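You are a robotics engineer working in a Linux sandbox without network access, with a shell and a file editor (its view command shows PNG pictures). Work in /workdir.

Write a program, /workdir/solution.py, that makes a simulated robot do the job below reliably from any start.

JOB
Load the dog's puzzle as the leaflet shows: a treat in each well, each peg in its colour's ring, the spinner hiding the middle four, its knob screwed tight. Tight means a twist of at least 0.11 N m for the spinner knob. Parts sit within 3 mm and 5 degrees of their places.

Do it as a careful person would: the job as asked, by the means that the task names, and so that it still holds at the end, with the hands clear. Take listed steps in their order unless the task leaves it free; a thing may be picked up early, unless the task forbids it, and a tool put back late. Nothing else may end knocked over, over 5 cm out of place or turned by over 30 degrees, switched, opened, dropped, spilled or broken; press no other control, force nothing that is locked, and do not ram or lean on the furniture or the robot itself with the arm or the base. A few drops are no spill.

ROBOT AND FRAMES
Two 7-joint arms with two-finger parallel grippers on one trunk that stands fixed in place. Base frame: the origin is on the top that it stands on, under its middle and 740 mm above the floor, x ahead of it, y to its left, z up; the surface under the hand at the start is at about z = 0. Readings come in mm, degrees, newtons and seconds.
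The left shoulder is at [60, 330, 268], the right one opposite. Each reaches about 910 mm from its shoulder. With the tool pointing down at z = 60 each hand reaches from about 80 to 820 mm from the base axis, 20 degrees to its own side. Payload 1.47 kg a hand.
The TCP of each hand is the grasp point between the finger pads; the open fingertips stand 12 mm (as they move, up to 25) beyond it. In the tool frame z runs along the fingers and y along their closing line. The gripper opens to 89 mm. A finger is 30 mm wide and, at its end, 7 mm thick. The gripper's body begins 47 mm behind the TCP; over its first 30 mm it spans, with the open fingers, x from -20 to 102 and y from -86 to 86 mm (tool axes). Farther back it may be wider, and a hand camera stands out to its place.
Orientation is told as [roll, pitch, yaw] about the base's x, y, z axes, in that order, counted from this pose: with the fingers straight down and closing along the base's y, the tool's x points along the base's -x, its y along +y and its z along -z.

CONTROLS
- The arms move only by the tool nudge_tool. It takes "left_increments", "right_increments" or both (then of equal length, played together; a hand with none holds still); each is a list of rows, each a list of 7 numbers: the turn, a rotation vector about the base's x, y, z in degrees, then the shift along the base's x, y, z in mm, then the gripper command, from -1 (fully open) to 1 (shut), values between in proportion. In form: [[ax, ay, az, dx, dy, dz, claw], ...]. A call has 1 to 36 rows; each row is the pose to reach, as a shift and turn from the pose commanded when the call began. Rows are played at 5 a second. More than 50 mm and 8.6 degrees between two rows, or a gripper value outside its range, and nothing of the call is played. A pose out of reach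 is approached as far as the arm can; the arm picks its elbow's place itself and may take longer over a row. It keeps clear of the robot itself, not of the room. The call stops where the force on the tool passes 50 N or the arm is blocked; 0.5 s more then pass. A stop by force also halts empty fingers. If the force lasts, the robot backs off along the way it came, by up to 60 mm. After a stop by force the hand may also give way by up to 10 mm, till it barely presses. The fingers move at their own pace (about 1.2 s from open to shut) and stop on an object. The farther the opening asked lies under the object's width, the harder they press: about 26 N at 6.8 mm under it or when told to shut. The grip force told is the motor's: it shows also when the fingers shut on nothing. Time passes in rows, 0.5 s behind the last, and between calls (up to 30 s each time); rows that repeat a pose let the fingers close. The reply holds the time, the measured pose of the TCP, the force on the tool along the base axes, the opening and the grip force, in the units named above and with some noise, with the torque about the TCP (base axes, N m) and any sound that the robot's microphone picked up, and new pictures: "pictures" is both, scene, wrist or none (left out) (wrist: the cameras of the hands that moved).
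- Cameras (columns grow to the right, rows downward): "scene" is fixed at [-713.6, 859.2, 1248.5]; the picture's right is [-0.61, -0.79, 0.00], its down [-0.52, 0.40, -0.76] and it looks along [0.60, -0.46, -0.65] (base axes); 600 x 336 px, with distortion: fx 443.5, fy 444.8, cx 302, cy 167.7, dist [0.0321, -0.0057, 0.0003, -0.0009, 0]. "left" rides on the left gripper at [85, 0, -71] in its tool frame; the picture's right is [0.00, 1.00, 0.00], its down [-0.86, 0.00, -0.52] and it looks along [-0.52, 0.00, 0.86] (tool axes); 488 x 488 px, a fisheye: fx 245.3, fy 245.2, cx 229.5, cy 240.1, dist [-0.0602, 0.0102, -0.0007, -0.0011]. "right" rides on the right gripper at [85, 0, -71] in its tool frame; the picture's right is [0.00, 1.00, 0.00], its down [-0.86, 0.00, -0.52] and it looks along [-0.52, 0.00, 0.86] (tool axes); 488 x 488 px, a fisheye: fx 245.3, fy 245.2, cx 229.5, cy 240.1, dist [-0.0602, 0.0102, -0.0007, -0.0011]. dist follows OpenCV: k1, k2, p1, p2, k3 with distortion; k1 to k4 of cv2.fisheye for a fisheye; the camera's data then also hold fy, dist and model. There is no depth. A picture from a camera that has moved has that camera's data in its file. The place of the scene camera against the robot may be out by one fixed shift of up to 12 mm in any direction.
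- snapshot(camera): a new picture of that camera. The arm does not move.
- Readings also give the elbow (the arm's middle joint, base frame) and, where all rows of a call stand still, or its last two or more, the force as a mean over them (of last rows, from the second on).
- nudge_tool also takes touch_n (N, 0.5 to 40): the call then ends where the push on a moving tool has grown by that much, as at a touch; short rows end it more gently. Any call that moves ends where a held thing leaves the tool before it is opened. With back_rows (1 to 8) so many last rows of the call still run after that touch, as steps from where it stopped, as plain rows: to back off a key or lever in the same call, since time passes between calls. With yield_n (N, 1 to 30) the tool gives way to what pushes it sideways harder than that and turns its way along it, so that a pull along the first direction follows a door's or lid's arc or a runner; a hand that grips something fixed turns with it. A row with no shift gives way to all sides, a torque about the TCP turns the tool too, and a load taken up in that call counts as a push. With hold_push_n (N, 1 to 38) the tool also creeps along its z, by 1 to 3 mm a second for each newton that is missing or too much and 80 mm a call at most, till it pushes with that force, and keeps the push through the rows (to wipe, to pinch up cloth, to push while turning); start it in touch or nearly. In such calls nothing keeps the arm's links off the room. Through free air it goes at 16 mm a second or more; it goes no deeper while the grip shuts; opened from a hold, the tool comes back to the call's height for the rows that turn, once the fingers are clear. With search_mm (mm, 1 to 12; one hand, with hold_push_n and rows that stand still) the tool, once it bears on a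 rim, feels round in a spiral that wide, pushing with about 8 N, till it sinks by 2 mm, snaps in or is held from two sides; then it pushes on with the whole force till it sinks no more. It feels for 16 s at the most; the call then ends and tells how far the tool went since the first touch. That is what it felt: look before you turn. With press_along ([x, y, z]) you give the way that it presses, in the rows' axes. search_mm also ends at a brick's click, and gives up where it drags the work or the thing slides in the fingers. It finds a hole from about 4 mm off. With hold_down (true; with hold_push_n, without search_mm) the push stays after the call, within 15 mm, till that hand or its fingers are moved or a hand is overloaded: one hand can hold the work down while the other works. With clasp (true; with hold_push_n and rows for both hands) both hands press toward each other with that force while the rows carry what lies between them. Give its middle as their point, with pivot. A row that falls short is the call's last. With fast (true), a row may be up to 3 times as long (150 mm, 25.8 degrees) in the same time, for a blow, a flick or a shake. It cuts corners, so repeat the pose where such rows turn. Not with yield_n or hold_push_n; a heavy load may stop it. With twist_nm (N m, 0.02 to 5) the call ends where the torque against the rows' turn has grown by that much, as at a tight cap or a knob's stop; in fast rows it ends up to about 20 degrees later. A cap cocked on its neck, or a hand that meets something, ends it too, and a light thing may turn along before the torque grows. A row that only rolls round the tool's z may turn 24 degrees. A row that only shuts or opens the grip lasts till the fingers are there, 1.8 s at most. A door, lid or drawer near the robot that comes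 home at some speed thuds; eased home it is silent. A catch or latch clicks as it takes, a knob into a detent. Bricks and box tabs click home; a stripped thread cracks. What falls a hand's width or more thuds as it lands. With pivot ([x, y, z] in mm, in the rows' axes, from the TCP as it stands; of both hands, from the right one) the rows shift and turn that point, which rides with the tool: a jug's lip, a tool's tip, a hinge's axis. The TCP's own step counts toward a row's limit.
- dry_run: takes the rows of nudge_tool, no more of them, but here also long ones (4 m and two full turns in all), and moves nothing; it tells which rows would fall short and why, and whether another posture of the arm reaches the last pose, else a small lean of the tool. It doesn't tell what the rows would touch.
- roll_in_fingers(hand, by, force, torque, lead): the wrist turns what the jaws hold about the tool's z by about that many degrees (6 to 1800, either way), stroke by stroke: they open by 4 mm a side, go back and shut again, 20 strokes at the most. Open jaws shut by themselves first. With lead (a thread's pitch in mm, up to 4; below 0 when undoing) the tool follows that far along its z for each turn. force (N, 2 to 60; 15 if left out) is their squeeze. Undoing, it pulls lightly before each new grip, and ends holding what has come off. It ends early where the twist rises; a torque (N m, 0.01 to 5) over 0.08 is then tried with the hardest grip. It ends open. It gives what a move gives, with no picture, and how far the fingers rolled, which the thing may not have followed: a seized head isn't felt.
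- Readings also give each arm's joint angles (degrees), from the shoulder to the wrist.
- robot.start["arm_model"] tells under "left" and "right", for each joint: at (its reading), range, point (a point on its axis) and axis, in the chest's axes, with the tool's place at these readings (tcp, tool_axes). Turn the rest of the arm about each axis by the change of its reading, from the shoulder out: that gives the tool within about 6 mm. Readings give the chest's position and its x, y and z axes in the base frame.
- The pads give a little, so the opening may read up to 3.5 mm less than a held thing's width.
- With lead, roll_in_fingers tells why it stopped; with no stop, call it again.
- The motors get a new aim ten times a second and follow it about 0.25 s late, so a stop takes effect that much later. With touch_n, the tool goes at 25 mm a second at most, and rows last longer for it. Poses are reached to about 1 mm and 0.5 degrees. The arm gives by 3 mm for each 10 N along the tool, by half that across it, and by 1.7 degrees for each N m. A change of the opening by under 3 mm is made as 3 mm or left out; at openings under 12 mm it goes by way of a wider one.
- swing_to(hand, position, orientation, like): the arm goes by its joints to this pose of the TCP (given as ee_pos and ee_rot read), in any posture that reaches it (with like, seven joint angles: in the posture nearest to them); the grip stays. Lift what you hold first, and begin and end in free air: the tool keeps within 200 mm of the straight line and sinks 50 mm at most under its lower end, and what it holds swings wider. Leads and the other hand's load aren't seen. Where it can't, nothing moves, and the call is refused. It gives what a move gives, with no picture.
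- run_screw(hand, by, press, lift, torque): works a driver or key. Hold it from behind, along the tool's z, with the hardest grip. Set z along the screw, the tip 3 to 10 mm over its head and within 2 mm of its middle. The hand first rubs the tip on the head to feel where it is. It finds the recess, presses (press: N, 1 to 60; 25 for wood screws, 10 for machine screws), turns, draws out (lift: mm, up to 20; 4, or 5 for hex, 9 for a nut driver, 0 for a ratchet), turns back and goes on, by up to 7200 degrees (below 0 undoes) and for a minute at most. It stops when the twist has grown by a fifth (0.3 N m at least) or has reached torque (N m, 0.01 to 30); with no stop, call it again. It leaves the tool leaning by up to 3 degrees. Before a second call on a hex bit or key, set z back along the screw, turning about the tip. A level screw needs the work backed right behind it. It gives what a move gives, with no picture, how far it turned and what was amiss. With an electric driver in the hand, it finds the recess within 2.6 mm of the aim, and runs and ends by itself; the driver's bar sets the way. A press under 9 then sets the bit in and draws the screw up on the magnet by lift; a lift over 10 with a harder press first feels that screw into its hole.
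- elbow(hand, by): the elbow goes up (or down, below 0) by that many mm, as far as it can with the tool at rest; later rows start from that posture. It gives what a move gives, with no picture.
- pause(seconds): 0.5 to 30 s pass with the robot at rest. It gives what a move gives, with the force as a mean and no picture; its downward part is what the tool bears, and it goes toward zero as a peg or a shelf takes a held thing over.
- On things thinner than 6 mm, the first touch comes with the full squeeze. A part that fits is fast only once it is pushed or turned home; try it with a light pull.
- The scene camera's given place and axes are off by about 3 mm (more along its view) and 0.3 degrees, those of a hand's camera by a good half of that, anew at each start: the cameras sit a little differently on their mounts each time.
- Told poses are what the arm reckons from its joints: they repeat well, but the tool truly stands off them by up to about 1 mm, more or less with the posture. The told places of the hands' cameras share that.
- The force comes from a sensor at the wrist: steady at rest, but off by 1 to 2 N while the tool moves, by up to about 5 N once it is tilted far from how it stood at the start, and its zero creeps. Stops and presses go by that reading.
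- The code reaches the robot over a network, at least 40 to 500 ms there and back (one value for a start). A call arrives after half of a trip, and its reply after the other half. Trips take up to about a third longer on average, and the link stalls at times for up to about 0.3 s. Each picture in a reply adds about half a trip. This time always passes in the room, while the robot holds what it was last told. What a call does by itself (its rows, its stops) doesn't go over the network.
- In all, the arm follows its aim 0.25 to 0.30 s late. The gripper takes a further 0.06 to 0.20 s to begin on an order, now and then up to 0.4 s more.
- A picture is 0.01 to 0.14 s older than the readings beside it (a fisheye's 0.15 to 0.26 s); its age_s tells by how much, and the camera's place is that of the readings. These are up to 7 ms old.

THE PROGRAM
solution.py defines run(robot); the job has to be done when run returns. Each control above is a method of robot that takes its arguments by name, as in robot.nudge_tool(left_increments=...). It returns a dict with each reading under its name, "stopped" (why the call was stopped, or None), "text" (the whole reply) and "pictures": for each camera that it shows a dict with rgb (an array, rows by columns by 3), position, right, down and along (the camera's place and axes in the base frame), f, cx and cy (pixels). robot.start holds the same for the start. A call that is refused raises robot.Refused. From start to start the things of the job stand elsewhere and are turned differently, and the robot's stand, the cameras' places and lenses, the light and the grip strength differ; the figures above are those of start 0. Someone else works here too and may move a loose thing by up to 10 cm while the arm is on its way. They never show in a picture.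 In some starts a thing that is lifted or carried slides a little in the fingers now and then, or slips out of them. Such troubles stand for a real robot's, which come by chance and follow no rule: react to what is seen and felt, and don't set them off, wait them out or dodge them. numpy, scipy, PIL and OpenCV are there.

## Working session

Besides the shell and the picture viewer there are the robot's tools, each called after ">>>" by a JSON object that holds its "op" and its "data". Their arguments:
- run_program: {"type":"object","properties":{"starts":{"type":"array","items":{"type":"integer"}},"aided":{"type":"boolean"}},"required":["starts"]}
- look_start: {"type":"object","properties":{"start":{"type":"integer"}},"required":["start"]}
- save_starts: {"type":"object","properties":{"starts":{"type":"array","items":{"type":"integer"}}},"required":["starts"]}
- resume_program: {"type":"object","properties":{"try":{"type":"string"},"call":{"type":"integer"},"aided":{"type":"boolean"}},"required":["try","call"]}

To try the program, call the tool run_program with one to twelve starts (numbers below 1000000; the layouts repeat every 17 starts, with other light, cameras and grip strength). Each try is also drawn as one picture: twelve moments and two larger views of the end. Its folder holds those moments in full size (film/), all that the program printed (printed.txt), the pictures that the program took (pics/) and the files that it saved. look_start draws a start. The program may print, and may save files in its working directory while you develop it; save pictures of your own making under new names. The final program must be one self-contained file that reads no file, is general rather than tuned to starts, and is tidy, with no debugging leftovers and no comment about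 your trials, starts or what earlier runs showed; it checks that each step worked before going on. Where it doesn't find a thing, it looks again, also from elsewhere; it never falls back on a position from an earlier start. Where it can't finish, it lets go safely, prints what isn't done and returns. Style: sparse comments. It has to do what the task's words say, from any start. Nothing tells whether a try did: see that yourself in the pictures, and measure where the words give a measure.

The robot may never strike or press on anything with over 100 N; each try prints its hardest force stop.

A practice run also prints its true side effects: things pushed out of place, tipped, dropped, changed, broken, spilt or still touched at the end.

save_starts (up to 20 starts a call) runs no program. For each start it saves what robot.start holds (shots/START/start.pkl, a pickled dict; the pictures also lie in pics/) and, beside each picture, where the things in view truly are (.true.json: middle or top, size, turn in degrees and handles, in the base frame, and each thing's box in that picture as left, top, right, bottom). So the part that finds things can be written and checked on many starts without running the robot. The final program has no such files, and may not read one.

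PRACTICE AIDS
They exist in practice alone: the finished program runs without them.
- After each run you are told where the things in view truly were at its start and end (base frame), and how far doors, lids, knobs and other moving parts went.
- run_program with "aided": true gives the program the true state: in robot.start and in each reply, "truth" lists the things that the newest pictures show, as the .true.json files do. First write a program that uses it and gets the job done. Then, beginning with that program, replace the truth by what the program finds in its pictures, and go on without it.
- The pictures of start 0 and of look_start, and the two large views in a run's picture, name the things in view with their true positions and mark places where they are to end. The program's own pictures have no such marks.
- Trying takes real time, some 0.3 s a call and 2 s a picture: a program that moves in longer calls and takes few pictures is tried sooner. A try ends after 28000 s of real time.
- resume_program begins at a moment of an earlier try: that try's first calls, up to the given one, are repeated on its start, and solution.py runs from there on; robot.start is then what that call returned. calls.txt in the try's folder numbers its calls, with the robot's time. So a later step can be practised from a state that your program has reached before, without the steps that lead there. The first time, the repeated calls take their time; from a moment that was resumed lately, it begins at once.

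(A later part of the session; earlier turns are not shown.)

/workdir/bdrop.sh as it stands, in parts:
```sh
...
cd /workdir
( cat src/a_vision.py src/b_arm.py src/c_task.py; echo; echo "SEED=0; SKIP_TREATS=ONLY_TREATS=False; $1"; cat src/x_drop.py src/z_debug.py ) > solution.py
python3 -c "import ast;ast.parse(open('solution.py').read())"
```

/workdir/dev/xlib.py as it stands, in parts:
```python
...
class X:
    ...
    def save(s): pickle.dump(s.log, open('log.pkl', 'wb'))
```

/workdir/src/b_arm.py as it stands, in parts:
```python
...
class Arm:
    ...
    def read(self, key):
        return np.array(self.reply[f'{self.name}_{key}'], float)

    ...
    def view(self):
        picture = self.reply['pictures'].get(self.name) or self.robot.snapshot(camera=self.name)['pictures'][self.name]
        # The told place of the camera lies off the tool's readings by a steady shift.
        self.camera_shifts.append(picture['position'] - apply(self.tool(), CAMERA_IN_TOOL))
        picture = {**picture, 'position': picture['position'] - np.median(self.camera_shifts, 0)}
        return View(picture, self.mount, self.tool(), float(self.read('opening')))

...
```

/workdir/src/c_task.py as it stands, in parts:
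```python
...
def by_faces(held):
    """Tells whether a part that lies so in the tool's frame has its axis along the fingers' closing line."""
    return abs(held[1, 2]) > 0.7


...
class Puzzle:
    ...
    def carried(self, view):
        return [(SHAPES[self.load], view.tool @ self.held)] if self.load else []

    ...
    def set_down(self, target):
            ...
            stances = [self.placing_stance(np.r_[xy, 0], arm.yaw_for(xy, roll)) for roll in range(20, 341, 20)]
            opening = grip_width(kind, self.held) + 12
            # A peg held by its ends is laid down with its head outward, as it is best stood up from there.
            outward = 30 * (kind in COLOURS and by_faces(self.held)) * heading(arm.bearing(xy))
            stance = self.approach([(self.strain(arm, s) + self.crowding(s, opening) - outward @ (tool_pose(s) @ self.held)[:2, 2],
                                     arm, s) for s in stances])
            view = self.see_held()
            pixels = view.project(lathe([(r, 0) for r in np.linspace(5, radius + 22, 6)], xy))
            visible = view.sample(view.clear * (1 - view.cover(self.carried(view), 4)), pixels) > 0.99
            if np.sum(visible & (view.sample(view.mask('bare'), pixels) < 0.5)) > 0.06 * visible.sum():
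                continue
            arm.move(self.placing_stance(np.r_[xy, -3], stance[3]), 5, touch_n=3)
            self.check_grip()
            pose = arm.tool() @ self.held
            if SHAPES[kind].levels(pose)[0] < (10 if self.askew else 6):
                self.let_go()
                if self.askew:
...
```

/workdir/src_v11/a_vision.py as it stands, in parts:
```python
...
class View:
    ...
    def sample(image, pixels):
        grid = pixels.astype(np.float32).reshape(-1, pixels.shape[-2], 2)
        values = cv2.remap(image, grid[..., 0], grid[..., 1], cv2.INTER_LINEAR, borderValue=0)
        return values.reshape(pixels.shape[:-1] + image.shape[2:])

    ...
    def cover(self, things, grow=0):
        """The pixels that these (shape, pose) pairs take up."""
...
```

```bash
cd /workdir; grep -v 'fit refine' runs/049_start208/log.txt | sed -n 18,75p | cut -c1-220
```

```text
#29 t658.4 r raise_elbow<approach<hover_over<pick<fetch<bring {'by': 300} p[322.6, -204.6, 145.3] r[0.0, -0.1, -19.5] F[0.9, -0.2, -0.1] T0.01 w88.8/0.1 J3=-26.6  right hand out of reach, approached as far as the arm can
#31 t665.1 r travel<approach<hover_over<pick<fetch  p[166.7, -273.4, 144.8] r[0.0, -29.9, 178.9] F[1.4, 0.1, -0.8] T0.0 w54.0/0.1 J3=-2.2 
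#33 t666.4 r move<pick<fetch<bring<put_on  p[167.2, -274.5, 89.6] r[0.0, -30.1, 179.0] F[1.4, -0.2, -0.5] T-0.02 w74.8/0.1 J3=-2.2 
#34 t667.5 r move<pick<fetch<bring<put_on {'touch_n': 6} p[167.3, -273.9, 83.2] r[0.0, -30.0, 179.0] F[1.3, 0.3, -0.6] T0.02 w74.8/0.0 J3=-2.1 
   fit pick yellow [ 159.65 -248.95   23.06] yaw 47.3 lean 103.5 d[-0.44  0.17  0.  ] m0.66
#36 t671.3 r pick<fetch<bring<put_on<put_peg {'touch_n': 5} p[166.8, -273.6, 29.4] r[0.0, -30.0, 180.0] F[1.4, 0.1, -0.6] T0.0 w68.9/0.1 J3=-2.0 
#37 t673.2 r grip<pick<fetch<bring<put_on  p[166.8, -273.6, 29.7] r[-0.1, -30.0, -180.0] F[1.3, 0.2, 0.0] T0.01 w56.1/27.2 J3=-2.0 
   fit see_held yellow [ 156.38 -249.98   23.06] yaw 47.3 lean 103.5 d[3.27 1.2  0.  ] m0.43
#39 t675.0 r move<rise<pick<fetch<bring  p[165.8, -274.3, 145.3] r[0.4, -29.8, 179.7] F[1.3, -0.3, -1.1] T-0.04 w51.2/27.4 J3=-2.7 
#41 t680.2 r travel<approach<set_down<fetch<bring  p[321.7, -209.0, 144.6] r[0.2, 0.0, -75.1] F[0.7, -0.1, -0.6] T0.01 w51.2/26.8 J3=-14.2 
   fit see_held yellow [ 300.35 -220.58  134.61] yaw 123.8 lean 101.4 d[ 0.   -0.05  1.1 ] m0.13
   fit see_held yellow [ 300.39 -220.57  129.51] yaw 123.8 lean 101.4 d[0. 0. 0.] m0.00
   fit see_held yellow [ 300.26 -220.6   125.83] yaw 123.8 lean 101.4 d[-0.   -0.14  0.32] m0.11
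   fit see_held yellow [ 300.46 -220.87  134.54] yaw 123.8 lean 101.4 d[ 0.31  0.03 -0.08] m0.12
#44 t682.2 r travel<approach<set_down<fetch<bring  p[343.7, -295.9, 144.9] r[0.0, 0.3, -93.5] F[1.0, 0.1, -0.3] T0.0 w34.4/1.5 J3=-20.5 stopped in row 5 (right hand): the held thing left the tool; the commanded pose is n
Retrying: it is not in the fingers
#45 t684.3 r grip<let_go<recover<_work  p[343.7, -295.7, 144.8] r[-0.1, 0.3, -93.5] F[1.0, 0.0, -0.2] T0.01 w47.7/0.0 J3=-20.5 
#46 t687.5 r travel<look_round<examine<recover  p[343.6, -295.6, 144.7] r[0.1, 0.2, -53.2] F[0.9, -0.1, -0.1] T0.01 w88.8/0.2 J3=-28.1 
#48 t692.8 r travel<look_round<examine<recover  p[343.4, -296.2, 145.0] r[-0.1, -0.1, -173.1] F[0.8, -0.3, -0.2] T0.01 w88.8/0.1 J3=-3.6 
#50 t697.7 r travel<look_round<examine<recover  p[343.5, -296.1, 145.4] r[0.1, 0.1, 66.9] F[0.8, -0.2, 0.0] T0.01 w88.8/0.0 J3=20.7 
   fit examine yellow [ 480.01 -278.53   -0.  ] yaw 0.0 lean 0.0 d[-0.08  0.41 -0.  ] m0.96
#53 t700.8 r travel<approach<hover_over<pick<fetch  p[480.4, -279.0, 145.3] r[0.1, 0.1, 67.0] F[0.8, -0.2, -0.2] T0.0 w54.0/0.1 J3=26.2 
#55 t702.1 r move<pick<fetch<bring<put_on  p[479.5, -279.1, 90.3] r[0.1, 0.1, 67.0] F[0.8, -0.2, -0.3] T0.01 w54.0/0.2 J3=25.7 
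#56 t702.9 r move<pick<fetch<bring<put_on {'touch_n': 6} p[479.6, -278.8, 87.5] r[0.1, 0.1, 67.0] F[1.0, -0.3, -0.1] T0.01 w54.0/0.0 J3=25.6 
   fit pick yellow [ 479.72 -278.93    0.  ] yaw -0.0 lean 0.0 d[0.13 0.08 0.  ] m0.93
#58 t705.4 r pick<fetch<bring<put_on<put_peg {'touch_n': 5} p[479.9, -278.8, 51.8] r[0.1, 0.0, 66.9] F[0.9, -0.3, 0.0] T0.0 w44.7/0.1 J3=24.0 
#59 t707.2 r grip<pick<fetch<bring<put_on  p[479.8, -278.7, 51.8] r[0.1, 0.0, 66.9] F[1.0, -0.2, 0.1] T0.01 w29.2/28.2 J3=24.0 
   fit see_held yellow [ 479.61 -279.07    0.  ] yaw 0.0 lean 0.0 d[-0.17  0.01 -0.  ] m0.98
#61 t708.9 r move<rise<pick<fetch<bring  p[479.7, -278.8, 144.9] r[-0.1, 0.0, 67.0] F[1.4, -0.2, 0.0] T0.0 w29.2/27.5 J3=25.0 
#63 t713.9 r travel<approach<bring<put_on<put_peg  p[215.6, -62.4, 144.9] r[-0.1, 0.0, -170.3] F[0.9, -0.2, -0.6] T0.01 w29.2/27.8 J3=30.7 
   fit see_held yellow [215.96 -62.05  93.07] yaw 122.8 lean 0.2 d[ 0.   -0.12 -0.03] m0.98
   fit see_held yellow [215.96 -62.05  93.06] yaw 122.8 lean 0.2 d[ 0.   -0.13  3.96] m0.96
   fit see_held yellow [215.96 -62.06  93.06] yaw 122.8 lean 0.2 d[ 0.   -0.12  7.96] m0.98
   fit see_held yellow [215.75 -62.11  92.87] yaw 122.8 lean 0.2 d[ 0.22  0.01 -0.21] m0.98
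#65 t715.6 r align<bring<put_on<put_peg  p[216.3, -59.2, 93.7] r[-0.1, 0.1, -170.4] F[0.8, -0.4, -0.6] T0.01 w29.2/27.9 J3=34.6 
   fit see_held yellow [216.77 -58.94  41.78] yaw 122.7 lean 0.2 d[ 0.   0.1 -0.1] m0.85
   fit see_held yellow [216.77 -58.93  41.77] yaw 122.7 lean 0.2 d[0.   0.09 3.9 ] m0.85
   fit see_held yellow [216.77 -58.94  41.77] yaw 122.7 lean 0.2 d[0.   0.1  7.89] m0.85
   fit see_held yellow [216.72 -58.95  41.72] yaw 122.7 lean 0.2 d[ 0.05  0.   -0.06] m0.85
#67 t719.4 r lower<insert<put_on<put_peg {'touch_n': 4} p[217.1, -58.9, 77.3] r[-0.1, 0.1, -170.4] F[0.8, -0.2, 0.4] T0.02 w29.2/28.4 J3=35.8 stopped in row 14 (right hand): the force on the tool changed by as much as wa
#68 t720.6 r grip<let_go<put_on<put_peg  p[217.1, -59.0, 77.2] r[0.0, 0.1, -170.4] F[0.7, -0.3, 0.0] T0.01 w42.8/0.0 J3=35.8 
#69 t721.9 r move<rise<let_go<put_on<put_peg  p[216.7, -59.0, 144.9] r[-0.1, 0.1, -170.4] F[0.7, -0.2, 0.1] T0.01 w42.8/0.1 J3=31.1 
   fit measure yellow [216.56 -58.59  28.57] yaw -9.5 lean 0.0 d[-0.18 -0.01  2.57] m0.51
#71 t724.2 r grip<press_home<put_on<put_peg  p[216.9, -59.1, 145.3] r[-0.1, 0.1, -170.4] F[0.7, -0.3, -0.2] T0.0 w0.0/14.9 J3=31.1 
#72 t725.2 r move<press_home<put_on<put_peg  p[217.7, -58.5, 114.7] r[0.1, -0.1, -170.4] F[0.7, -0.3, 0.1] T0.01 w0.0/14.9 J3=33.2 
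#73 t729.0 r move<press_home<put_on<put_peg {'touch_n': 3} p[216.4, -58.4, 102.3] r[0.1, -0.1, -170.4] F[0.5, -0.5, 0.4] T0.01 w0.0/14.2 J3=34.1 stopped in row 16 (right hand): the force on the tool changed by as much as
#74 t730.1 r move<rise<press_home<put_on<put_peg  p[217.0, -58.8, 145.3] r[0.0, 0.0, -170.4] F[0.7, -0.2, -0.2] T0.0 w0.0/14.6 J3=31.1 
#76 t733.9 r travel<approach<hover_over<pick<fetch  p[545.1, -378.7, 144.3] r[-0.1, -0.3, 124.5] F[0.7, -0.3, -0.1] T0.0 w54.4/0.0 J3=5.7 
#78 t735.2 r move<pick<fetch<bring<put_on  p[544.8, -376.9, 90.3] r[0.1, 0.1, 124.6] F[0.9, -0.2, -0.2] T0.01 w54.4/0.0 J3=5.3 
#79 t736.1 r move<pick<fetch<bring<put_on {'touch_n': 6} p[544.4, -377.1, 88.1] r[0.1, 0.1, 124.5] F[0.8, -0.4, -0.1] T0.01 w54.4/0.0 J3=5.3 
   fit pick red [ 544.93 -377.81    0.  ] yaw -0.0 lean 0.0 d[ 0.38 -0.3   0.  ] m0.87
#81 t738.5 r pick<fetch<bring<put_on<put_peg {'touch_n': 5} p[545.2, -378.2, 51.4] r[0.1, 0.1, 124.0] F[1.1, -0.4, 0.0] T0.01 w44.3/0.0 J3=4.7 
#82 t740.4 r grip<pick<fetch<bring<put_on  p[545.3, -378.1, 51.6] r[0.1, 0.1, 124.0] F[1.1, -0.5, 0.2] T0.01 w28.8/27.8 J3=4.7 
   fit see_held red [ 545.4  -377.62   -0.  ] yaw -0.0 lean 0.0 d[-0.1  -0.37 -0.  ] m0.69
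#84 t742.0 r move<rise<pick<fetch<bring  p[544.4, -377.4, 144.6] r[0.1, 0.1, 124.0] F[0.7, -0.4, -0.7] T0.01 w28.8/27.8 J3=4.9 
#85 dry right hand would fall short: row 26, 27, 28, 29, 30 (row 26: joint 7 at its end (1 is at the shoulder); short by 1.0 mm and 32.0 degrees; another posture of the arm reaches the last pose)
#87 t749.3 r travel<approach<bring<put_on<put_peg  p[440.0, -95.3, 144.8] r[0.0, 0.2, -58.4] F[0.7, -0.6, -0.4] T0.01 w28.8/27.9 J3=25.8 
   fit see_held red [440.03 -95.58  92.96] yaw 177.6 lean 0.1 d[-0.    0.32 -0.24] m0.87
```

```bash
cd /workdir; grep -n "def cover" -A16 src/a_vision.py; grep -n "^def fit" -A48 src/a_vision.py; ls runs/049_start208/pics | head -40
```

```text
178:    def cover(self, things, grow=0):
179-        """The pixels that these (shape, pose) pairs take up."""
180-        mask = np.zeros(self.clear.shape, np.uint8)
181-        for shape, pose in things:
182-            for lump in shape.lumps:
183-                hull = cv2.convexHull((self.project(apply(pose, lump)) * 16).round().astype(np.int32))
184-                cv2.fillConvexPoly(mask, hull, 1, shift=4)
185-        return cv2.dilate(mask, np.ones((2 * grow + 1,) * 2, np.uint8)) if grow else mask
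186-
187-
188-class Shape:
189-    """Convex lumps whose outline has one colour, and flat marks: (points, colour, whether it lies inside)."""
190-
191-    def __init__(self, lumps=(), colour=None, marks=()):
192-        self.lumps, self.colour, self.marks = lumps, colour, marks
193-        self.height = max([lump[:, 2].max() for lump in lumps], default=0.0)
194-
314:def fit(shape, pose, views, spread, reaches=(8, 5, 3, 2), others=(), frame=np.eye(3), pivot=(0, 0, 0), focus=None):
315-    """Draws a shape onto the pictures' edges. Gives its pose and the share of its visible outline that matched."""
316-    spread, step = np.maximum(np.array(spread, float), 1e-3), np.zeros(6)
317-    hidden = [view.cover(others, 3) for view in views]
318-    for reach in reaches:
319-        edges = [find_edges(v, shape, moved(pose, step, frame, pivot), reach, h) for v, h in zip(views, hidden)]
320-        points = np.vstack([e[0] for e in edges])
321-        if len(points) < 10:
322-            return pose, 0.0
323-
324-        def misses(x):
325-            at = moved(pose, x, frame, pivot)
326-            return np.concatenate([edge_misses(v, at, e) for v, e in zip(views, edges)])
327-        weights = 1.0 if focus is None else 0.1 + 1 / (1 + (np.linalg.norm(points[:, :2] - focus, axis=1) / 70) ** 4)
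328-        step = solve(misses, step, spread, 0.3 * reach, weights)
329-    return moved(pose, step, frame, pivot), float(np.sum(abs(misses(step)) < 1.2) / max(sum(e[3] for e in edges), 25))
330-
331-
332-def best_of(fits):
333-    return max(fits, key=lambda result: result[1])
334-
335-
336-def spot_board(view, middle_open, others=()):
337-    """Finds the board anywhere in a picture, from pairs of its coloured rings. Gives its pose or None."""
338-    cell = 3.0
339-    x, y = np.meshgrid(np.arange(0, 720, cell), np.arange(-650, 650, cell))
340-    pixels = view.project(np.stack([x, y, np.full(x.shape, BOARD_TOP)], -1))
341-    radius = np.hypot(*np.meshgrid(*[np.arange(-14, 15) * cell] * 2))
342-    band, rim = ((abs(radius - r) < w).astype(np.float32) for r, w in ((28.5, 2.5), (37.5, 3)))
343-    wood = cv2.filter2D(view.sample(view.mask('wood') * view.clear, pixels), -1, rim / rim.sum())
344-    rings = []
345-    for colour in COLOURS:
346-        score = cv2.filter2D(view.sample(view.mask(colour) * view.clear, pixels), -1, band / band.sum()) * wood
347-        best = np.unravel_index(score.argmax(), score.shape)
348-        if score[best] > 0.1:
349-            rings.append(np.array([x[best], y[best]]))
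350-    face = np.array([(a, b, BOARD_TOP) for a in range(-140, 141, 20) for b in (-88, -70, 0, 70, 88) if abs(a) < 80 or abs(b) != 70])
351-    guesses = []
352-    for (a, b), (p, q) in itertools.product(itertools.combinations(rings, 2), itertools.permutations(CORNER_WELLS, 2)):
353-        if abs(apart(a, b) - apart(p, q)) < 10 and p[0] > 0:
354-            yaw = np.degrees(np.arctan2(*(b - a)[::-1]) - np.arctan2(*(q - p)[::-1]))
355-            pose = upright((a + b) / 2 - turn('z', yaw)[:2, :2] @ (p + q) / 2, 0, yaw)
356-            guesses.append((np.prod(view.share('wood', apply(pose, face))), pose))
357-    for _, pose in sorted(guesses, key=lambda guess: -guess[0])[:2]:
358-        pose, match = fit(board_shape(middle_open), pose, [view], (20, 20, 1, 0, 0, 10), others=others)
359-        if match > 0.55:
360-            return upright(pose[:2, 3], 0, yaw_of(pose))
361-    return None
362-
--
529:def fit_stray(kind, point, views, board, others):
530-    """The pose of a part with its middle near this point, in any attitude, and how well it matches."""
531-    shape = SHAPES[kind]
532-    middle, leans = STRAY_GUESSES[kind]
533-    pivot, spin = np.array([0, 0, middle]), SYMMETRY.get(kind, 0)
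534-    rotations = [turn('zyz', [twist, lean, azimuth]) for lean in leans for azimuth in range(0, 360 if lean % 180 else 1, 45)
535-                 for twist in range(0, spin or 1, 30)]
536-    spread = (10, 10, 10, 25, 25, 25)
537-    rough = [fit(shape, pose_of(point - r @ pivot, r), views, spread, (9, 5, 3), others, pivot=pivot) for r in rotations]
538-    rough.sort(key=lambda result: -result[1] - 0.2 * (kind in COLOURS and can_rest(kind, result[0], board)))
539-    fits = [fit(shape, pose, views, spread, (5, 3, 2), others, pivot=pivot) for pose, _ in rough[:4]]
540-    return best_of([(None, 0)] + [(pose, match) for pose, match in fits if can_rest(kind, pose, board)])
541-
542-
543-def find_stray(kind, views, board, others, columns):
544-    """The pose of a fallen part, or None. What stands in the (x, y, radius, top) columns is known."""
545-    points = [point for point in stray_points(kind, views, board)
546-              if kind not in ('treat', 'knob') or all(apart(point, c) > c[2] or point[2] > c[3] for c in columns)]
547-    pose, match = best_of([(None, 0)] + [fit_stray(kind, point, views, board, others) for point in points[:10]])
548-    if match < 0.71:
549-        return None
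550-    if kind == 'treat' and lean_of(pose) > 90:
551-        pose = pose @ pose_of([0, 0, SHAPES[kind].height], turn('x', 180))
552-    return pose if lean_of(pose) > 6 else upright(pose[:2, 3], pose[2, 3], yaw_of(pose))
553-
554-
555-def find_in_well(views, well, others):
556-    """The pose of the treat that lies, leans or stands on edge in the well at this point, or None."""
557-    shape, pivot = SHAPES['treat'], np.array([0, 0, 8.0])
558-    flat, flat_match = fit(shape, upright(well, PIT_FLOOR), views, (4, 4, 0, 0, 0, 0), others=others)
559-    guesses = [pose_of(np.r_[well, PIT_FLOOR + 13.5] + turn('yz', [lean, azimuth]) @ [0, 0, shift - 8], turn('yz', [lean, azimuth]))
560-               for lean, shift in ((42, 0), (62, 0), (90, 0), (90, 6)) for azimuth in range(0, 360, 30)]
561-    pose, match = best_of(fit(shape, guess, views, (3, 3, 1, 10, 10, 10), (5, 3, 2), others, pivot=pivot) for guess in guesses)
562-    if flat_match > 0.5 and (flat_match > match - 0.05 or abs(pose[2, 2]) > 0.92):
563-        return upright(flat[:2, 3], PIT_FLOOR)
564-    # A treat on edge shows little outline, but catches more light than the bottom of the well.
565-    top = apply(pose, pivot) + [0, 0, 12]
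566-    light = np.median([np.median(view.sample(view.val, view.project(circle(3, top[2], top[:2])))) /
567-                       (np.median(view.sample(view.val, view.project(circle(36, BOARD_TOP, well)))) + 1) for view in views])
568-    return pose if match > 0.4 and match + light > 1.1 else None
350_right.json
350_right.png
353_left.json
353_left.png
355_left.json
355_left.png
357_left.json
357_left.png
359_left.json
359_left.png
362_right.json
362_right.png
365_right.json
365_right.png
367_right.json
367_right.png
369_right.json
369_right.png
370_right.json
370_right.png
371_right.json
371_right.png
373_right.json
373_right.png
375_right.json
375_right.png
377_right.json
377_right.png
381_right.json
381_right.png
385_right.json
385_right.png
388_right.json
388_right.png
392_right.json
392_right.png
397_right.json
397_right.png
399_right.json
399_right.png
```

```bash
cd /workdir/runs/049_start208/pics; python3 - <<'E'
from PIL import Image
ims=[Image.open(f'{n}_right.png').convert('RGB') for n in (381,385,388,392)]
W=Image.new('RGB',(488*2,488*2))
for i,m in enumerate(ims): W.paste(m,((i%2)*488,(i//2)*488))
W.save('/tmp/m.png')
E
```

```text
(no output)
```

View /tmp/m.png

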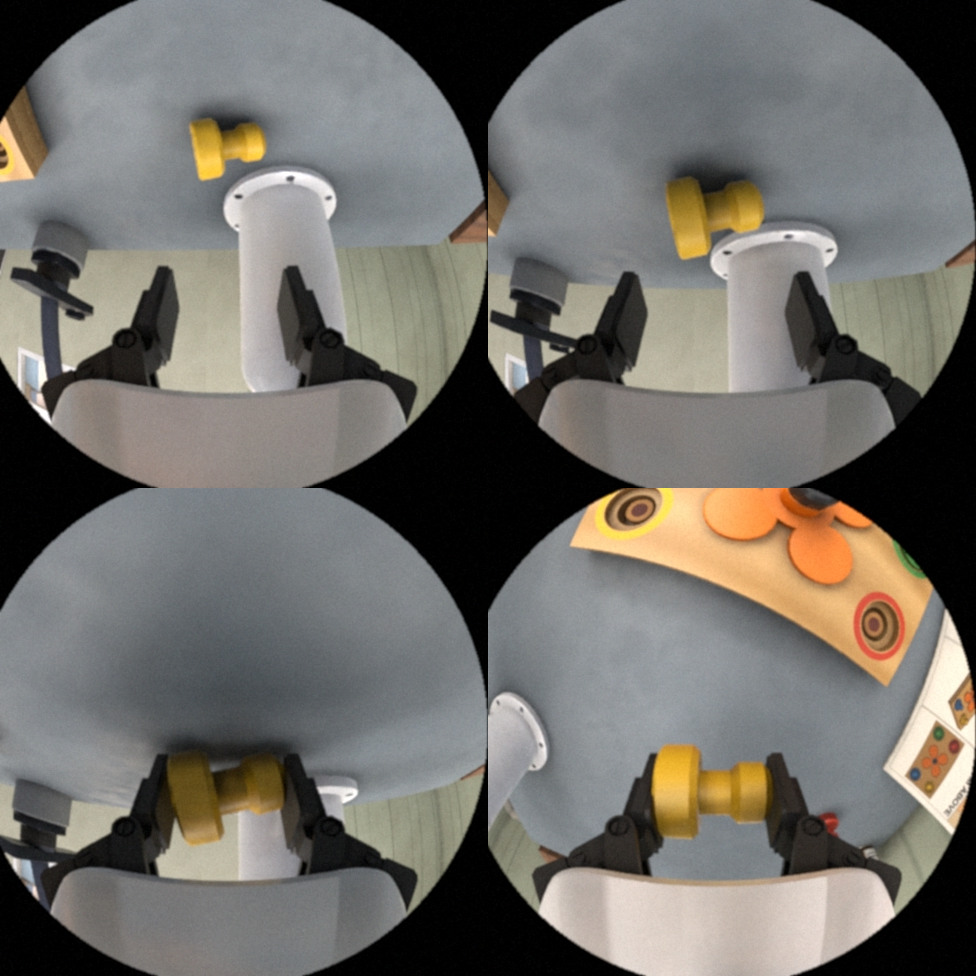

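```bash
cd /workdir; python3 - <<'E'
p='src/c_task.py'; s=open(p).read()
old="visible = view.sample(view.clear * (1 - view.cover(self.carried(view), 4)), pixels) > 0.99"
new="visible = view.sample(view.clear * (1 - view.cover(self.carried(view), 4 + 12 * by_faces(self.held))), pixels) > 0.99"
assert old in s
s=s.replace(old,new)
open(p,'w').write(s)
E
awk 'length>135' src/c_task.py
./bdrop.sh "SKIP_TREATS=True; SEED=7; PLAN=[('peg','side-table'),('peg','none'),('peg','side-any'),('peg','none'),('peg','side-board'),('peg','none'),('peg','side-wall')]"
```

```text
(no output)
```

>>> {"op": "run_program", "data": {"starts": [0,3,4,7,10,13], "aided": true}}

```text
start 0: the program ran to its end; ended at 870 s after 439 calls; force stops 0; side effects: none; picture: runs/050_start0/film.png
truly, at the start (base frame, mm): dog puzzle board middle [252.0, 41.0, 39.0], turned -49.0 degrees; dog treat middle [284.0, 495.0, 12.0], turned -109.0 degrees; dog treat middle [262.0, 444.0, 12.0], turned -109.0 degrees; dog treat middle [247.0, 389.0, 12.0], turned -109.0 degrees; dog treat middle [224.0, 334.0, 12.0], turned -109.0 degrees; dog treat middle [338.0, 474.0, 12.0], turned -109.0 degrees; dog treat middle [317.0, 424.0, 12.0], turned -109.0 degrees; dog treat middle [301.0, 371.0, 12.0], turned -109.0 degrees; dog treat middle [280.0, 316.0, 12.0], turned -109.0 degrees; puzzle peg middle [464.0, -251.0, 26.0], turned 29.0 degrees; puzzle peg middle [452.0, -402.0, 26.0], turned 115.0 degrees; puzzle peg middle [484.0, -85.0, 26.0], turned -34.0 degrees; puzzle peg middle [278.0, -251.0, 26.0], turned 19.0 degrees; clover spinner middle [599.0, 268.0, 14.0], turned -105.0 degrees; spinner knob middle [113.0, -229.0, 10.0], turned 98.0 degrees; leaflet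 middle [651.0, -55.0, 133.0], turned -84.0 degrees
truly, at the end (base frame, mm): dog puzzle board middle [252.0, 41.0, 39.0], turned -49.0 degrees; dog treat middle [284.0, 495.0, 12.0], turned -109.0 degrees; dog treat middle [262.0, 444.0, 12.0], turned -109.0 degrees; dog treat middle [247.0, 389.0, 12.0], turned -109.0 degrees; dog treat middle [224.0, 334.0, 12.0], turned -109.0 degrees; dog treat middle [338.0, 474.0, 12.0], turned -109.0 degrees; dog treat middle [317.0, 424.0, 12.0], turned -109.0 degrees; dog treat middle [301.0, 371.0, 12.0], turned -109.0 degrees; dog treat middle [280.0, 316.0, 12.0], turned -109.0 degrees; puzzle peg middle [365.0, -9.0, 52.0], turned -17.0 degrees; puzzle peg middle [139.0, 91.0, 52.0], turned 56.0 degrees; puzzle peg middle [287.0, -78.0, 52.0], turned 111.0 degrees; clover spinner middle [252.0, 40.0, 50.0], turned -139.0 degrees; spinner knob middle [252.0, 41.0, 75.0], turned -130.0 degrees; treat tin middle [281.0, 406.0, 5.0], turned -109.0 degrees; can of pet food middle [705.0, -505.0, 55.0], turned -115.0 degrees
#129 HARNESS let blue go, side-table at [ 397. -134.]
#136 EXAMINED blue stray (array([ 421.7, -163.5,   19. ]), 105) truth [([464, -251, 26], 0), ([484, -85, 26], 
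#158 EXAMINED blue stray None truth [([464, -251, 26], 0), ([484, -85, 26], 0), ([417, -148, 26], 0)]
#200 HARNESS let green go, side-any at [395.  87.]
#207 EXAMINED green stray (array([385.4, 110.9,  19.8]), 104) truth [([385, 111, 20], 103)]
#231 EXAMINED green stray None truth [([402, 137, 26], 0)]
#276 HARNESS let yellow go, side-board at [401. -14.]
#283 EXAMINED yellow stray (array([ 446.7, -102.6,   19.6]), 103) truth [([464, -251, 26], 0), ([447, -103, 20
#311 EXAMINED yellow stray None truth [([464, -251, 26], 0), ([447, -90, 26], 0), ([287, -78, 52], 0)]
#357 HARNESS let red go, side-wall at [371.  77.]
#364 EXAMINED red stray (array([362.4, 105.6,  19.9]), 104) truth [([363, 105, 20], 103), ([365, -9, 52], 0), 
#390 EXAMINED red stray (array([408. ,  94.4,  19.5]), 104) truth [([408, 94, 20], 103), ([365, -9, 52], 0)]
#412 EXAMINED red stray None truth [([440, 80, 26], 0), ([365, -9, 52], 0), ([287, -78, 52], 0)]
#439 The puzzle is loaded.

start 3: the program ran to its end; ended at 801 s after 354 calls; force stops 0; side effects: none; picture: runs/050_start3/film.png
truly, at the start (base frame, mm): dog puzzle board middle [270.0, -77.0, 39.0], turned 16.0 degrees; dog treat middle [294.0, 360.0, 12.0], turned -92.0 degrees; dog treat middle [288.0, 305.0, 12.0], turned -92.0 degrees; dog treat middle [289.0, 247.0, 12.0], turned -92.0 degrees; dog treat middle [283.0, 188.0, 12.0], turned -92.0 degrees; dog treat middle [352.0, 356.0, 12.0], turned -92.0 degrees; dog treat middle [346.0, 301.0, 12.0], turned -92.0 degrees; dog treat middle [347.0, 245.0, 12.0], turned -92.0 degrees; dog treat middle [342.0, 187.0, 12.0], turned -92.0 degrees; puzzle peg middle [450.0, -262.0, 26.0], turned 14.0 degrees; puzzle peg middle [526.0, -256.0, 26.0],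 turned 127.0 degrees; puzzle peg middle [363.0, -270.0, 26.0], turned 96.0 degrees; puzzle peg middle [225.0, -348.0, 26.0], turned 124.0 degrees; clover spinner middle [487.0, 225.0, 14.0], turned -169.0 degrees; spinner knob middle [465.0, -328.0, 10.0], turned -70.0 degrees; leaflet middle [684.0, -65.0, 133.0], turned -90.0 degrees
truly, at the end (base frame, mm): dog puzzle board middle [270.0, -77.0, 39.0], turned 16.0 degrees; dog treat middle [294.0, 360.0, 12.0], turned -92.0 degrees; dog treat middle [288.0, 305.0, 12.0], turned -92.0 degrees; dog treat middle [289.0, 247.0, 12.0], turned -92.0 degrees; dog treat middle [283.0, 188.0, 12.0], turned -92.0 degrees; dog treat middle [352.0, 356.0, 12.0], turned -92.0 degrees; dog treat middle [346.0, 301.0, 12.0], turned -92.0 degrees; dog treat middle [347.0, 245.0, 12.0], turned -92.0 degrees; dog treat middle [342.0, 187.0, 12.0], turned -92.0 degrees; puzzle peg middle [450.0, -262.0, 26.0], turned 14.0 degrees; puzzle peg middle [326.0, 67.0, 20.0], turned -108.0 degrees; puzzle peg middle [176.0, -157.0, 52.0], turned -56.0 degrees; puzzle peg middle [393.0, -96.0, 52.0], turned -96.0 degrees; clover spinner middle [270.0, -76.0, 50.0], turned -164.0 degrees; spinner knob middle [270.0, -77.0, 75.0], turned -12.0 degrees; treat tin middle [317.0, 273.0, 5.0], turned -92.0 degrees
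#93 HARNESS let blue go, side-table at [457.  58.]
#100 EXAMINED blue stray (array([465.7,  30.1,  19.4]), 104) truth [([466, 30, 19], 104)]
#124 EXAMINED blue stray None truth [([421, 139, 26], 0)]
#170 HARNESS let green go, side-any at [ 354. -209.]
#178 EXAMINED green stray (array([ 372.6, -231.1,   19.4]), 104) truth [([450, -262, 26], 0), ([526, -256, 26]
#200 EXAMINED green stray None truth [([450, -262, 26], 0), ([526, -256, 26], 0), ([340, -233, 26], 0), ([393,
#242 HARNESS let yellow go, side-board at [382.  34.]
#249 EXAMINED yellow stray (array([326.2,  67.5,  19.3]), 103) truth [([326, 67, 20], 103), ([393, -96, 52], 0
#257 the fingers met something
#265 EXAMINED yellow stray (array([326.2,  67.4,  19.6]), 103) truth [([326, 67, 20], 103), ([393, -96, 52], 0
#273 the fingers met something
#282 EXAMINED yellow stray (array([326.1,  67.5,  19.7]), 104) truth [([326, 67, 20], 103), ([393, -96, 52], 0
#289 the fingers met something
#297 EXAMINED yellow stray (array([326. ,  67.2,  19.5]), 104) truth [([326, 67, 20], 103), ([393, -96, 52], 0
#305 the fingers met something
#313 EXAMINED yellow stray (array([326. ,  67.7,  19.5]), 104) truth [([326, 67, 20], 103), ([393, -96, 52], 0
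#320 the fingers met something
#328 EXAMINED yellow stray (array([326.2,  67.8,  19.2]), 104) truth [([326, 67, 20], 103), ([393, -96, 52], 0
#336 the fingers met something
#344 EXAMINED yellow stray (array([326.1,  67.4,  19.2]), 104) truth [([326, 67, 20], 103), ([393, -96, 52], 0
#351 the fingers met something
#354 Not done: the yellow peg, the red peg, the turn of the spinner

start 4: the program ran to its end; ended at 831 s after 369 calls; force stops 0; side effects: none; picture: runs/050_start4/film.png
truly, at the start (base frame, mm): dog puzzle board middle [337.0, -26.0, 39.0], turned 171.0 degrees; dog treat middle [256.0, 381.0, 12.0], turned -84.0 degrees; dog treat middle [258.0, 326.0, 12.0], turned -84.0 degrees; dog treat middle [267.0, 268.0, 12.0], turned -84.0 degrees; dog treat middle [270.0, 209.0, 12.0], turned -84.0 degrees; dog treat middle [314.0, 385.0, 12.0], turned -84.0 degrees; dog treat middle [316.0, 330.0, 12.0], turned -84.0 degrees; dog treat middle [325.0, 275.0, 12.0], turned -84.0 degrees; dog treat middle [328.0, 217.0, 12.0], turned -84.0 degrees; puzzle peg middle [544.0, -378.0, 26.0], turned -70.0 degrees; puzzle peg middle [323.0, -206.0, 26.0], turned 96.0 degrees; puzzle peg middle [211.0, -295.0, 26.0], turned 80.0 degrees; puzzle peg middle [451.0, -285.0, 26.0], turned -73.0 degrees; clover spinner middle [495.0, 288.0, 14.0], turned -132.0 degrees; spinner knob middle [321.0, -405.0, 10.0], turned 19.0 degrees; treat tin middle [292.0, 298.0, 5.0], turned -84.0 degrees
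truly, at the end (base frame, mm): dog puzzle board middle [337.0, -26.0, 39.0], turned 171.0 degrees; dog treat middle [256.0, 381.0, 12.0], turned -84.0 degrees; dog treat middle [258.0, 326.0, 12.0], turned -84.0 degrees; dog treat middle [267.0, 268.0, 12.0], turned -84.0 degrees; dog treat middle [270.0, 209.0, 12.0], turned -84.0 degrees; dog treat middle [314.0, 385.0, 12.0], turned -84.0 degrees; dog treat middle [316.0, 330.0, 12.0], turned -84.0 degrees; dog treat middle [325.0, 275.0, 12.0], turned -84.0 degrees; dog treat middle [328.0, 217.0, 12.0], turned -84.0 degrees; puzzle peg middle [441.0, -95.0, 52.0], turned 98.0 degrees; puzzle peg middle [217.0, -59.0, 52.0], turned -52.0 degrees; puzzle peg middle [457.0, 8.0, 52.0], turned 25.0 degrees; puzzle peg middle [234.0, 44.0, 52.0], turned 22.0 degrees; clover spinner middle [337.0, -26.0, 50.0], turned 171.0 degrees; spinner knob middle [337.0, -26.0, 75.0], turned 79.0 degrees; treat tin middle [292.0, 298.0, 5.0], turned -84.0 degrees
#87 HARNESS let blue go, side-table at [ 466. -219.]
#94 EXAMINED blue stray (array([ 465.7, -195.2,   19.4]), 103) truth [([544, -378, 26], 0), ([323, -206, 26], 
#116 EXAMINED blue stray None truth [([544, -378, 26], 0), ([323, -206, 26], 0), ([444, -228, 26], 0)]
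#159 HARNESS let green go, side-any at [211. -70.]
#167 EXAMINED green stray (array([222.7, -67.2,  49.2]), 53) truth [([323, -206, 26], 0), ([223, -67, 49], 53)
#190 EXAMINED green stray None truth [([323, -206, 26], 0), ([220, -180, 26], 0)]
#233 HARNESS let yellow go, side-board at [199. -25.]
#240 EXAMINED yellow stray (array([143.5,  28. ,  18.9]), 104) truth [([144, 28, 20], 103), ([234, 44, 52], 0)
#266 EXAMINED yellow stray None truth [([179, -183, 26], 0)]
#289 HARNESS let yellow go, side-wall at [ 462. -160.]
#296 EXAMINED yellow stray (array([ 476.5, -189.6,   19.5]), 103) truth [([544, -378, 26], 0), ([477, -189, 20
#318 EXAMINED yellow stray None truth [([544, -378, 26], 0), ([451, -208, 26], 0)]
#369 The puzzle is loaded.

start 7: the program ran to its end; ended at 805 s after 371 calls; force stops 0; side effects: none; picture: runs/050_start7/film.png
truly, at the start (base frame, mm): dog puzzle board middle [364.0, -245.0, 39.0], turned -20.0 degrees; dog treat middle [248.0, 157.0, 12.0], turned -119.0 degrees; dog treat middle [218.0, 111.0, 12.0], turned -119.0 degrees; dog treat middle [193.0, 59.0, 12.0], turned -119.0 degrees; dog treat middle [160.0, 9.0, 12.0], turned -119.0 degrees; dog treat middle [298.0, 127.0, 12.0], turned -119.0 degrees; dog treat middle [268.0, 81.0, 12.0], turned -119.0 degrees; dog treat middle [243.0, 31.0, 12.0], turned -119.0 degrees; dog treat middle [212.0, -18.0, 12.0], turned -119.0 degrees; puzzle peg middle [480.0, -439.0, 26.0], turned -158.0 degrees; puzzle peg middle [131.0, -565.0, 26.0], turned -4.0 degrees; puzzle peg middle [329.0, -462.0, 26.0], turned -98.0 degrees; puzzle peg middle [241.0, -522.0, 26.0], turned -138.0 degrees; clover spinner middle [515.0, 71.0, 14.0], turned -133.0 degrees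; spinner knob middle [231.0, -591.0, 10.0], turned -150.0 degrees; treat tin middle [230.0, 69.0, 5.0], turned -119.0 degrees
truly, at the end (base frame, mm): dog puzzle board middle [364.0, -246.0, 39.0], turned -20.0 degrees; dog treat middle [248.0, 157.0, 12.0], turned -119.0 degrees; dog treat middle [218.0, 111.0, 12.0], turned -119.0 degrees; dog treat middle [193.0, 59.0, 12.0], turned -119.0 degrees; dog treat middle [160.0, 9.0, 12.0], turned -119.0 degrees; dog treat middle [298.0, 127.0, 12.0], turned -119.0 degrees; dog treat middle [268.0, 81.0, 12.0], turned -119.0 degrees; dog treat middle [243.0, 31.0, 12.0], turned -119.0 degrees; dog treat middle [212.0, -18.0, 12.0], turned -119.0 degrees; puzzle peg middle [276.0, -159.0, 52.0], turned -22.0 degrees; puzzle peg middle [488.0, -235.0, 52.0], turned -25.0 degrees; puzzle peg middle [239.0, -257.0, 52.0], turned 98.0 degrees; puzzle peg middle [454.0, -333.0, 52.0], turned 44.0 degrees; clover spinner middle [365.0, -246.0, 50.0], turned -110.0 degrees; spinner knob middle [364.0, -246.0, 75.0], turned -47.0 degrees; fruit hopper middle [260.0, 675.0, 23.0], turned -90.0 degrees
#91 HARNESS let blue go, side-table at [ 461. -102.]
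#98 EXAMINED blue stray (array([453.9, -80.3,  18.6]), 105) truth [([455, -80, 19], 104)]
#123 EXAMINED blue stray None truth [([440, -60, 26], 0)]
#165 HARNESS let green go, side-any at [ 399. -402.]
#172 EXAMINED green stray (array([ 402.5, -429.8,   19.7]), 104) truth [([480, -439, 26], 0), ([403, -430, 20]
#194 EXAMINED green stray None truth [([437, -107, 26], 0)]
#242 HARNESS let yellow go, side-board at [ 270. -211.]
#250 EXAMINED yellow stray (array([ 255.2, -187.2,   55.3]), 105) truth [([256, -187, 55], 105), ([239, -257, 
#272 EXAMINED yellow stray None truth [([304, -42, 26], 0)]
#315 HARNESS let red go, side-wall at [ 304. -105.]
#322 EXAMINED red stray (array([302.6, -78.8,  19.1]), 105) truth [([303, -79, 20], 104), ([239, -257, 52], 0)
#344 EXAMINED red stray None truth [([301, -40, 26], 0)]
#371 The puzzle is loaded.

start 10: the program ran to its end; ended at 690 s after 274 calls; force stops 0; side effects: none; picture: runs/050_start10/film.png
truly, at the start (base frame, mm): dog puzzle board middle [340.0, 35.0, 39.0], turned -90.0 degrees; dog treat middle [289.0, 419.0, 12.0], turned -88.0 degrees; dog treat middle [286.0, 364.0, 12.0], turned -88.0 degrees; dog treat middle [292.0, 307.0, 12.0], turned -88.0 degrees; dog treat middle [290.0, 247.0, 12.0], turned -88.0 degrees; dog treat middle [346.0, 419.0, 12.0], turned -88.0 degrees; dog treat middle [345.0, 364.0, 12.0], turned -88.0 degrees; dog treat middle [349.0, 309.0, 12.0], turned -88.0 degrees; dog treat middle [349.0, 251.0, 12.0], turned -88.0 degrees; puzzle peg middle [133.0, -84.0, 26.0], turned 169.0 degrees; puzzle peg middle [152.0, 0.0, 26.0], turned -46.0 degrees; puzzle peg middle [328.0, -184.0, 26.0], turned -9.0 degrees; puzzle peg middle [507.0, 54.0, 26.0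], turned -38.0 degrees; clover spinner middle [510.0, 316.0, 14.0], turned -85.0 degrees; spinner knob middle [511.0, -98.0, 10.0], turned 38.0 degrees; leaflet middle [674.0, -79.0, 133.0], turned -89.0 degrees
truly, at the end (base frame, mm): dog puzzle board middle [340.0, 35.0, 39.0], turned -90.0 degrees; dog treat middle [289.0, 419.0, 12.0], turned -88.0 degrees; dog treat middle [286.0, 364.0, 12.0], turned -88.0 degrees; dog treat middle [292.0, 307.0, 12.0], turned -88.0 degrees; dog treat middle [290.0, 247.0, 12.0], turned -88.0 degrees; dog treat middle [346.0, 419.0, 12.0], turned -88.0 degrees; dog treat middle [345.0, 364.0, 12.0], turned -88.0 degrees; dog treat middle [349.0, 309.0, 12.0], turned -88.0 degrees; dog treat middle [349.0, 251.0, 12.0], turned -88.0 degrees; puzzle peg middle [133.0, -84.0, 26.0], turned 169.0 degrees; puzzle peg middle [152.0, 0.0, 26.0], turned -46.0 degrees; puzzle peg middle [416.0, 220.0, 20.0], turned 115.0 degrees; puzzle peg middle [288.0, -79.0, 52.0], turned 104.0 degrees; clover spinner middle [340.0, 35.0, 50.0], turned -90.0 degrees; spinner knob middle [340.0, 35.0, 75.0], turned -149.0 degrees; treat tin middle [318.0, 335.0, 5.0], turned -88.0 degrees
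#93 HARNESS let blue go, side-table at [435. 251.]
#100 EXAMINED blue stray (array([440.7, 278.4,  19.7]), 104) truth [([441, 278, 20], 104)]
#122 EXAMINED blue stray None truth [([439, 307, 26], 0)]
#166 HARNESS let green go, side-any at [399. 180.]
#173 EXAMINED green stray (array([416.1, 219.7,  19.5]), 104) truth [([416, 220, 20], 103)]
#180 the fingers met something
#188 EXAMINED green stray (array([416.1, 219.7,  19.3]), 103) truth [([416, 220, 20], 103)]
#195 the fingers met something
#203 EXAMINED green stray (array([415.9, 219.6,  19.7]), 104) truth [([416, 220, 20], 103)]
#211 the fingers met something
#219 EXAMINED green stray (array([416. , 219.5,  19.5]), 104) truth [([416, 220, 20], 103)]
#226 the fingers met something
#234 EXAMINED green stray (array([416.1, 219.8,  19.3]), 103) truth [([416, 220, 20], 103)]
#241 the fingers met something
#249 EXAMINED green stray (array([416. , 219.8,  19.5]), 104) truth [([416, 220, 20], 103)]
#256 the fingers met something
#264 EXAMINED green stray (array([415.8, 219.9,  19.7]), 104) truth [([416, 220, 20], 103)]
#271 the fingers met something
#274 Not done: the green peg, the yellow peg, the red peg, the turn of the spinner

start 13: the program ran to its end; ended at 835 s after 397 calls; force stops 0; side effects: none; picture: runs/050_start13/film.png
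truly, at the start (base frame, mm): dog puzzle board middle [275.0, -14.0, 39.0], turned -93.0 degrees; dog treat middle [214.0, 414.0, 12.0], turned -81.0 degrees; dog treat middle [218.0, 359.0, 12.0], turned -81.0 degrees; dog treat middle [231.0, 302.0, 12.0], turned -81.0 degrees; dog treat middle [236.0, 243.0, 12.0], turned -81.0 degrees; dog treat middle [271.0, 421.0, 12.0], turned -81.0 degrees; dog treat middle [276.0, 366.0, 12.0], turned -81.0 degrees; dog treat middle [288.0, 312.0, 12.0], turned -81.0 degrees; dog treat middle [294.0, 254.0, 12.0], turned -81.0 degrees; puzzle peg middle [300.0, -352.0, 26.0], turned 140.0 degrees; puzzle peg middle [142.0, -223.0, 26.0], turned 21.0 degrees; puzzle peg middle [487.0, -87.0, 26.0], turned -72.0 degrees; puzzle peg middle [486.0, 10.0, 26.0], turned 176.0 degrees; clover spinner middle [493.0, 381.0, 14.0], turned 73.0 degrees; spinner knob middle [422.0, -243.0, 10.0], turned 24.0 degrees; leaflet middle [684.0, -26.0, 133.0], turned -92.0 degrees
truly, at the end (base frame, mm): dog puzzle board middle [275.0, -14.0, 39.0], turned -93.0 degrees; dog treat middle [214.0, 414.0, 12.0], turned -81.0 degrees; dog treat middle [218.0, 359.0, 12.0], turned -81.0 degrees; dog treat middle [231.0, 302.0, 12.0], turned -81.0 degrees; dog treat middle [236.0, 243.0, 12.0], turned -81.0 degrees; dog treat middle [271.0, 421.0, 12.0], turned -81.0 degrees; dog treat middle [276.0, 366.0, 12.0], turned -81.0 degrees; dog treat middle [288.0, 312.0, 12.0], turned -81.0 degrees; dog treat middle [294.0, 254.0, 12.0], turned -81.0 degrees; puzzle peg middle [333.0, 96.0, 52.0], turned 49.0 degrees; puzzle peg middle [321.0, -129.0, 52.0], turned 135.0 degrees; puzzle peg middle [229.0, 102.0, 52.0], turned 163.0 degrees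; puzzle peg middle [216.0, -124.0, 52.0], turned 125.0 degrees; clover spinner middle [275.0, -14.0, 50.0], turned 87.0 degrees; spinner knob middle [275.0, -14.0, 75.0], turned 83.0 degrees; treat tin middle [254.0, 333.0, 5.0], turned -81.0 degrees
#95 HARNESS let blue go, side-table at [ 395. -241.]
#102 EXAMINED blue stray (array([ 409.5, -262. ,   19.4]), 105) truth [([300, -352, 26], 0), ([487, -87, 26], 
#124 EXAMINED blue stray None truth [([300, -352, 26], 0), ([487, -87, 26], 0), ([420, -281, 26], 0)]
#166 HARNESS let green go, side-any at [401. -39.]
#173 EXAMINED green stray (array([413.6, -63.7,  19. ]), 105) truth [([414, -63, 19], 104), ([216, -124, 52], 
#195 EXAMINED green stray None truth [([439, -76, 26], 0)]
#247 HARNESS let yellow go, side-board at [ 295. -153.]
#254 EXAMINED yellow stray (array([ 268.2, -148.2,   55.2]), 103) truth [([300, -352, 26], 0), ([268, -148, 56
#279 EXAMINED yellow stray None truth [([300, -352, 26], 0), ([331, -247, 26], 0), ([216, -124, 52], 0)]
#323 HARNESS let red go, side-wall at [389.  35.]
#330 EXAMINED red stray (array([517.5, 124.5,  17.5]), 102) truth [([516, 127, 19], 102), ([321, -129, 52], 0)
#355 EXAMINED red stray None truth [([414, 204, 26], 0), ([229, 102, 52], 0)]
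#362 not where it was
#370 EXAMINED red stray None truth [([473, 162, 26], 0), ([229, 102, 52], 0)]
#397 The puzzle is loaded.
```

```bash
cd /workdir; grep -v 'fit refine' runs/050_start3/log.txt | awk '/^#249/{f=1} f{print} /^#275/{exit}' | cut -c1-330; echo; grep -v 'fit refine' runs/050_start10/log.txt | awk '/^#17[0-9]/{f=1} f{print} /^#19[6-9]/{exit}' | cut -c1-330
```

```text
#170 t478.9 l travel<look_round<examine<_examine<recover  p[421.8, 216.1, 144.6] r[-0.1, 0.2, 177.5] F[0.4, -0.1, 0.0] T0.01 w88.4/0.0 J3=14.8 
#172 t485.0 l travel<look_round<examine<_examine<recover  p[421.6, 215.9, 144.6] r[0.0, 0.1, -62.5] F[0.4, -0.1, 0.0] T0.0 w88.4/0.0 J3=26.5 
   stray green from [420.02 222.6   20.  ] mid [416.07 219.67  19.47] lean 104 low -0.2 m0.88
Retrying: EXAMINED green stray (array([416.1, 219.7,  19.5]), 104) truth [([416, 220, 20], 103)]
#175 t489.6 l travel<approach<hover_over<pick<fetch  p[414.5, 222.8, 145.0] r[-0.2, -9.8, -58.3] F[0.2, 0.0, -0.2] T0.0 w54.5/0.0 J3=20.9 
#177 t491.5 l move<pick<fetch<bring<put_on  p[414.1, 222.1, 89.4] r[-0.1, -9.9, -58.3] F[0.4, 0.0, 0.2] T-0.01 w74.5/0.0 J3=22.4 
#178 t492.7 l move<pick<fetch<bring<put_on {'touch_n': 6} p[414.6, 221.8, 83.8] r[0.0, -10.0, -58.4] F[0.2, 0.3, 0.2] T-0.01 w74.5/0.1 J3=22.5 
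   fit pick green [437.38 232.66  25.57] yaw 32.7 lean 103.9 d[ 0.21  0.03 -0.  ] m0.75
#180 t496.6 l pick<fetch<bring<put_on<put_peg {'touch_n': 5} p[415.7, 222.2, 52.7] r[-0.2, -10.0, -58.4] F[0.0, 0.5, 1.7] T-0.01 w68.7/0.0 J3=22.8 stopped in row 13 (left hand): the force on the tool changed by as much as was asked; the 
Retrying: the fingers met something
#181 t498.2 l grip<let_go<recover  p[415.6, 222.2, 52.7] r[-0.1, -10.0, -58.4] F[0.2, 0.1, 0.3] T0.0 w81.5/0.1 J3=22.8 
#182 t500.1 l move<rise<let_go<recover  p[414.2, 221.9, 145.0] r[0.2, -10.2, -58.8] F[0.3, 0.2, -0.7] T-0.01 w81.5/0.0 J3=20.9 
#183 t502.4 l travel<look_round<examine<_examine<recover  p[414.9, 221.8, 144.8] r[-0.1, 0.2, -92.0] F[0.2, 0.1, -0.1] T0.02 w88.7/0.0 J3=22.0 
#185 t508.3 l travel<look_round<examine<_examine<recover  p[414.9, 222.1, 144.7] r[0.1, 0.0, 148.1] F[0.5, 0.2, -0.4] T0.01 w88.7/0.2 J3=8.4 
#187 t514.1 l travel<look_round<examine<_examine<recover  p[414.8, 221.7, 145.6] r[0.0, 0.0, 28.2] F[0.4, 0.2, -0.1] T0.01 w88.7/0.1 J3=-4.2 
   stray green from [421.02 222.82  22.  ] mid [416.14 219.66  19.3 ] lean 103 low -0.5 m0.93
Retrying: EXAMINED green stray (array([416.1, 219.7,  19.3]), 103) truth [([416, 220, 20], 103)]
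#190 t520.7 l travel<approach<hover_over<pick<fetch  p[414.9, 222.4, 144.8] r[0.1, 10.2, 121.9] F[0.4, 0.3, -0.1] T-0.01 w54.8/0.0 J3=0.7 
#192 t522.5 l move<pick<fetch<bring<put_on  p[415.0, 221.8, 90.2] r[0.2, 10.1, 121.8] F[0.3, 0.2, -0.4] T0.0 w74.8/0.1 J3=0.2 
#193 t523.8 l move<pick<fetch<bring<put_on {'touch_n': 6} p[414.9, 221.4, 83.7] r[0.1, 10.1, 121.8] F[0.3, 0.3, 0.2] T0.0 w74.8/0.0 J3=0.3 
   fit pick green [437.36 232.96  25.13] yaw 84.8 lean 103.2 d[0.09 0.26 0.  ] m0.77
#195 t527.8 l pick<fetch<bring<put_on<put_peg {'touch_n': 5} p[415.3, 222.2, 52.9] r[0.3, 10.2, 121.9] F[0.0, 0.4, 1.1] T0.0 w68.7/0.5 J3=0.2 stopped in row 13 (left hand): the force on the tool changed by as much as was asked; the 
Retrying: the fingers met something
#196 t529.3 l grip<let_go<recover  p[415.2, 222.1, 52.8] r[-0.2, 9.8, 121.8] F[0.2, 0.2, 0.0] T0.01 w81.5/0.0 J3=0.3 
```

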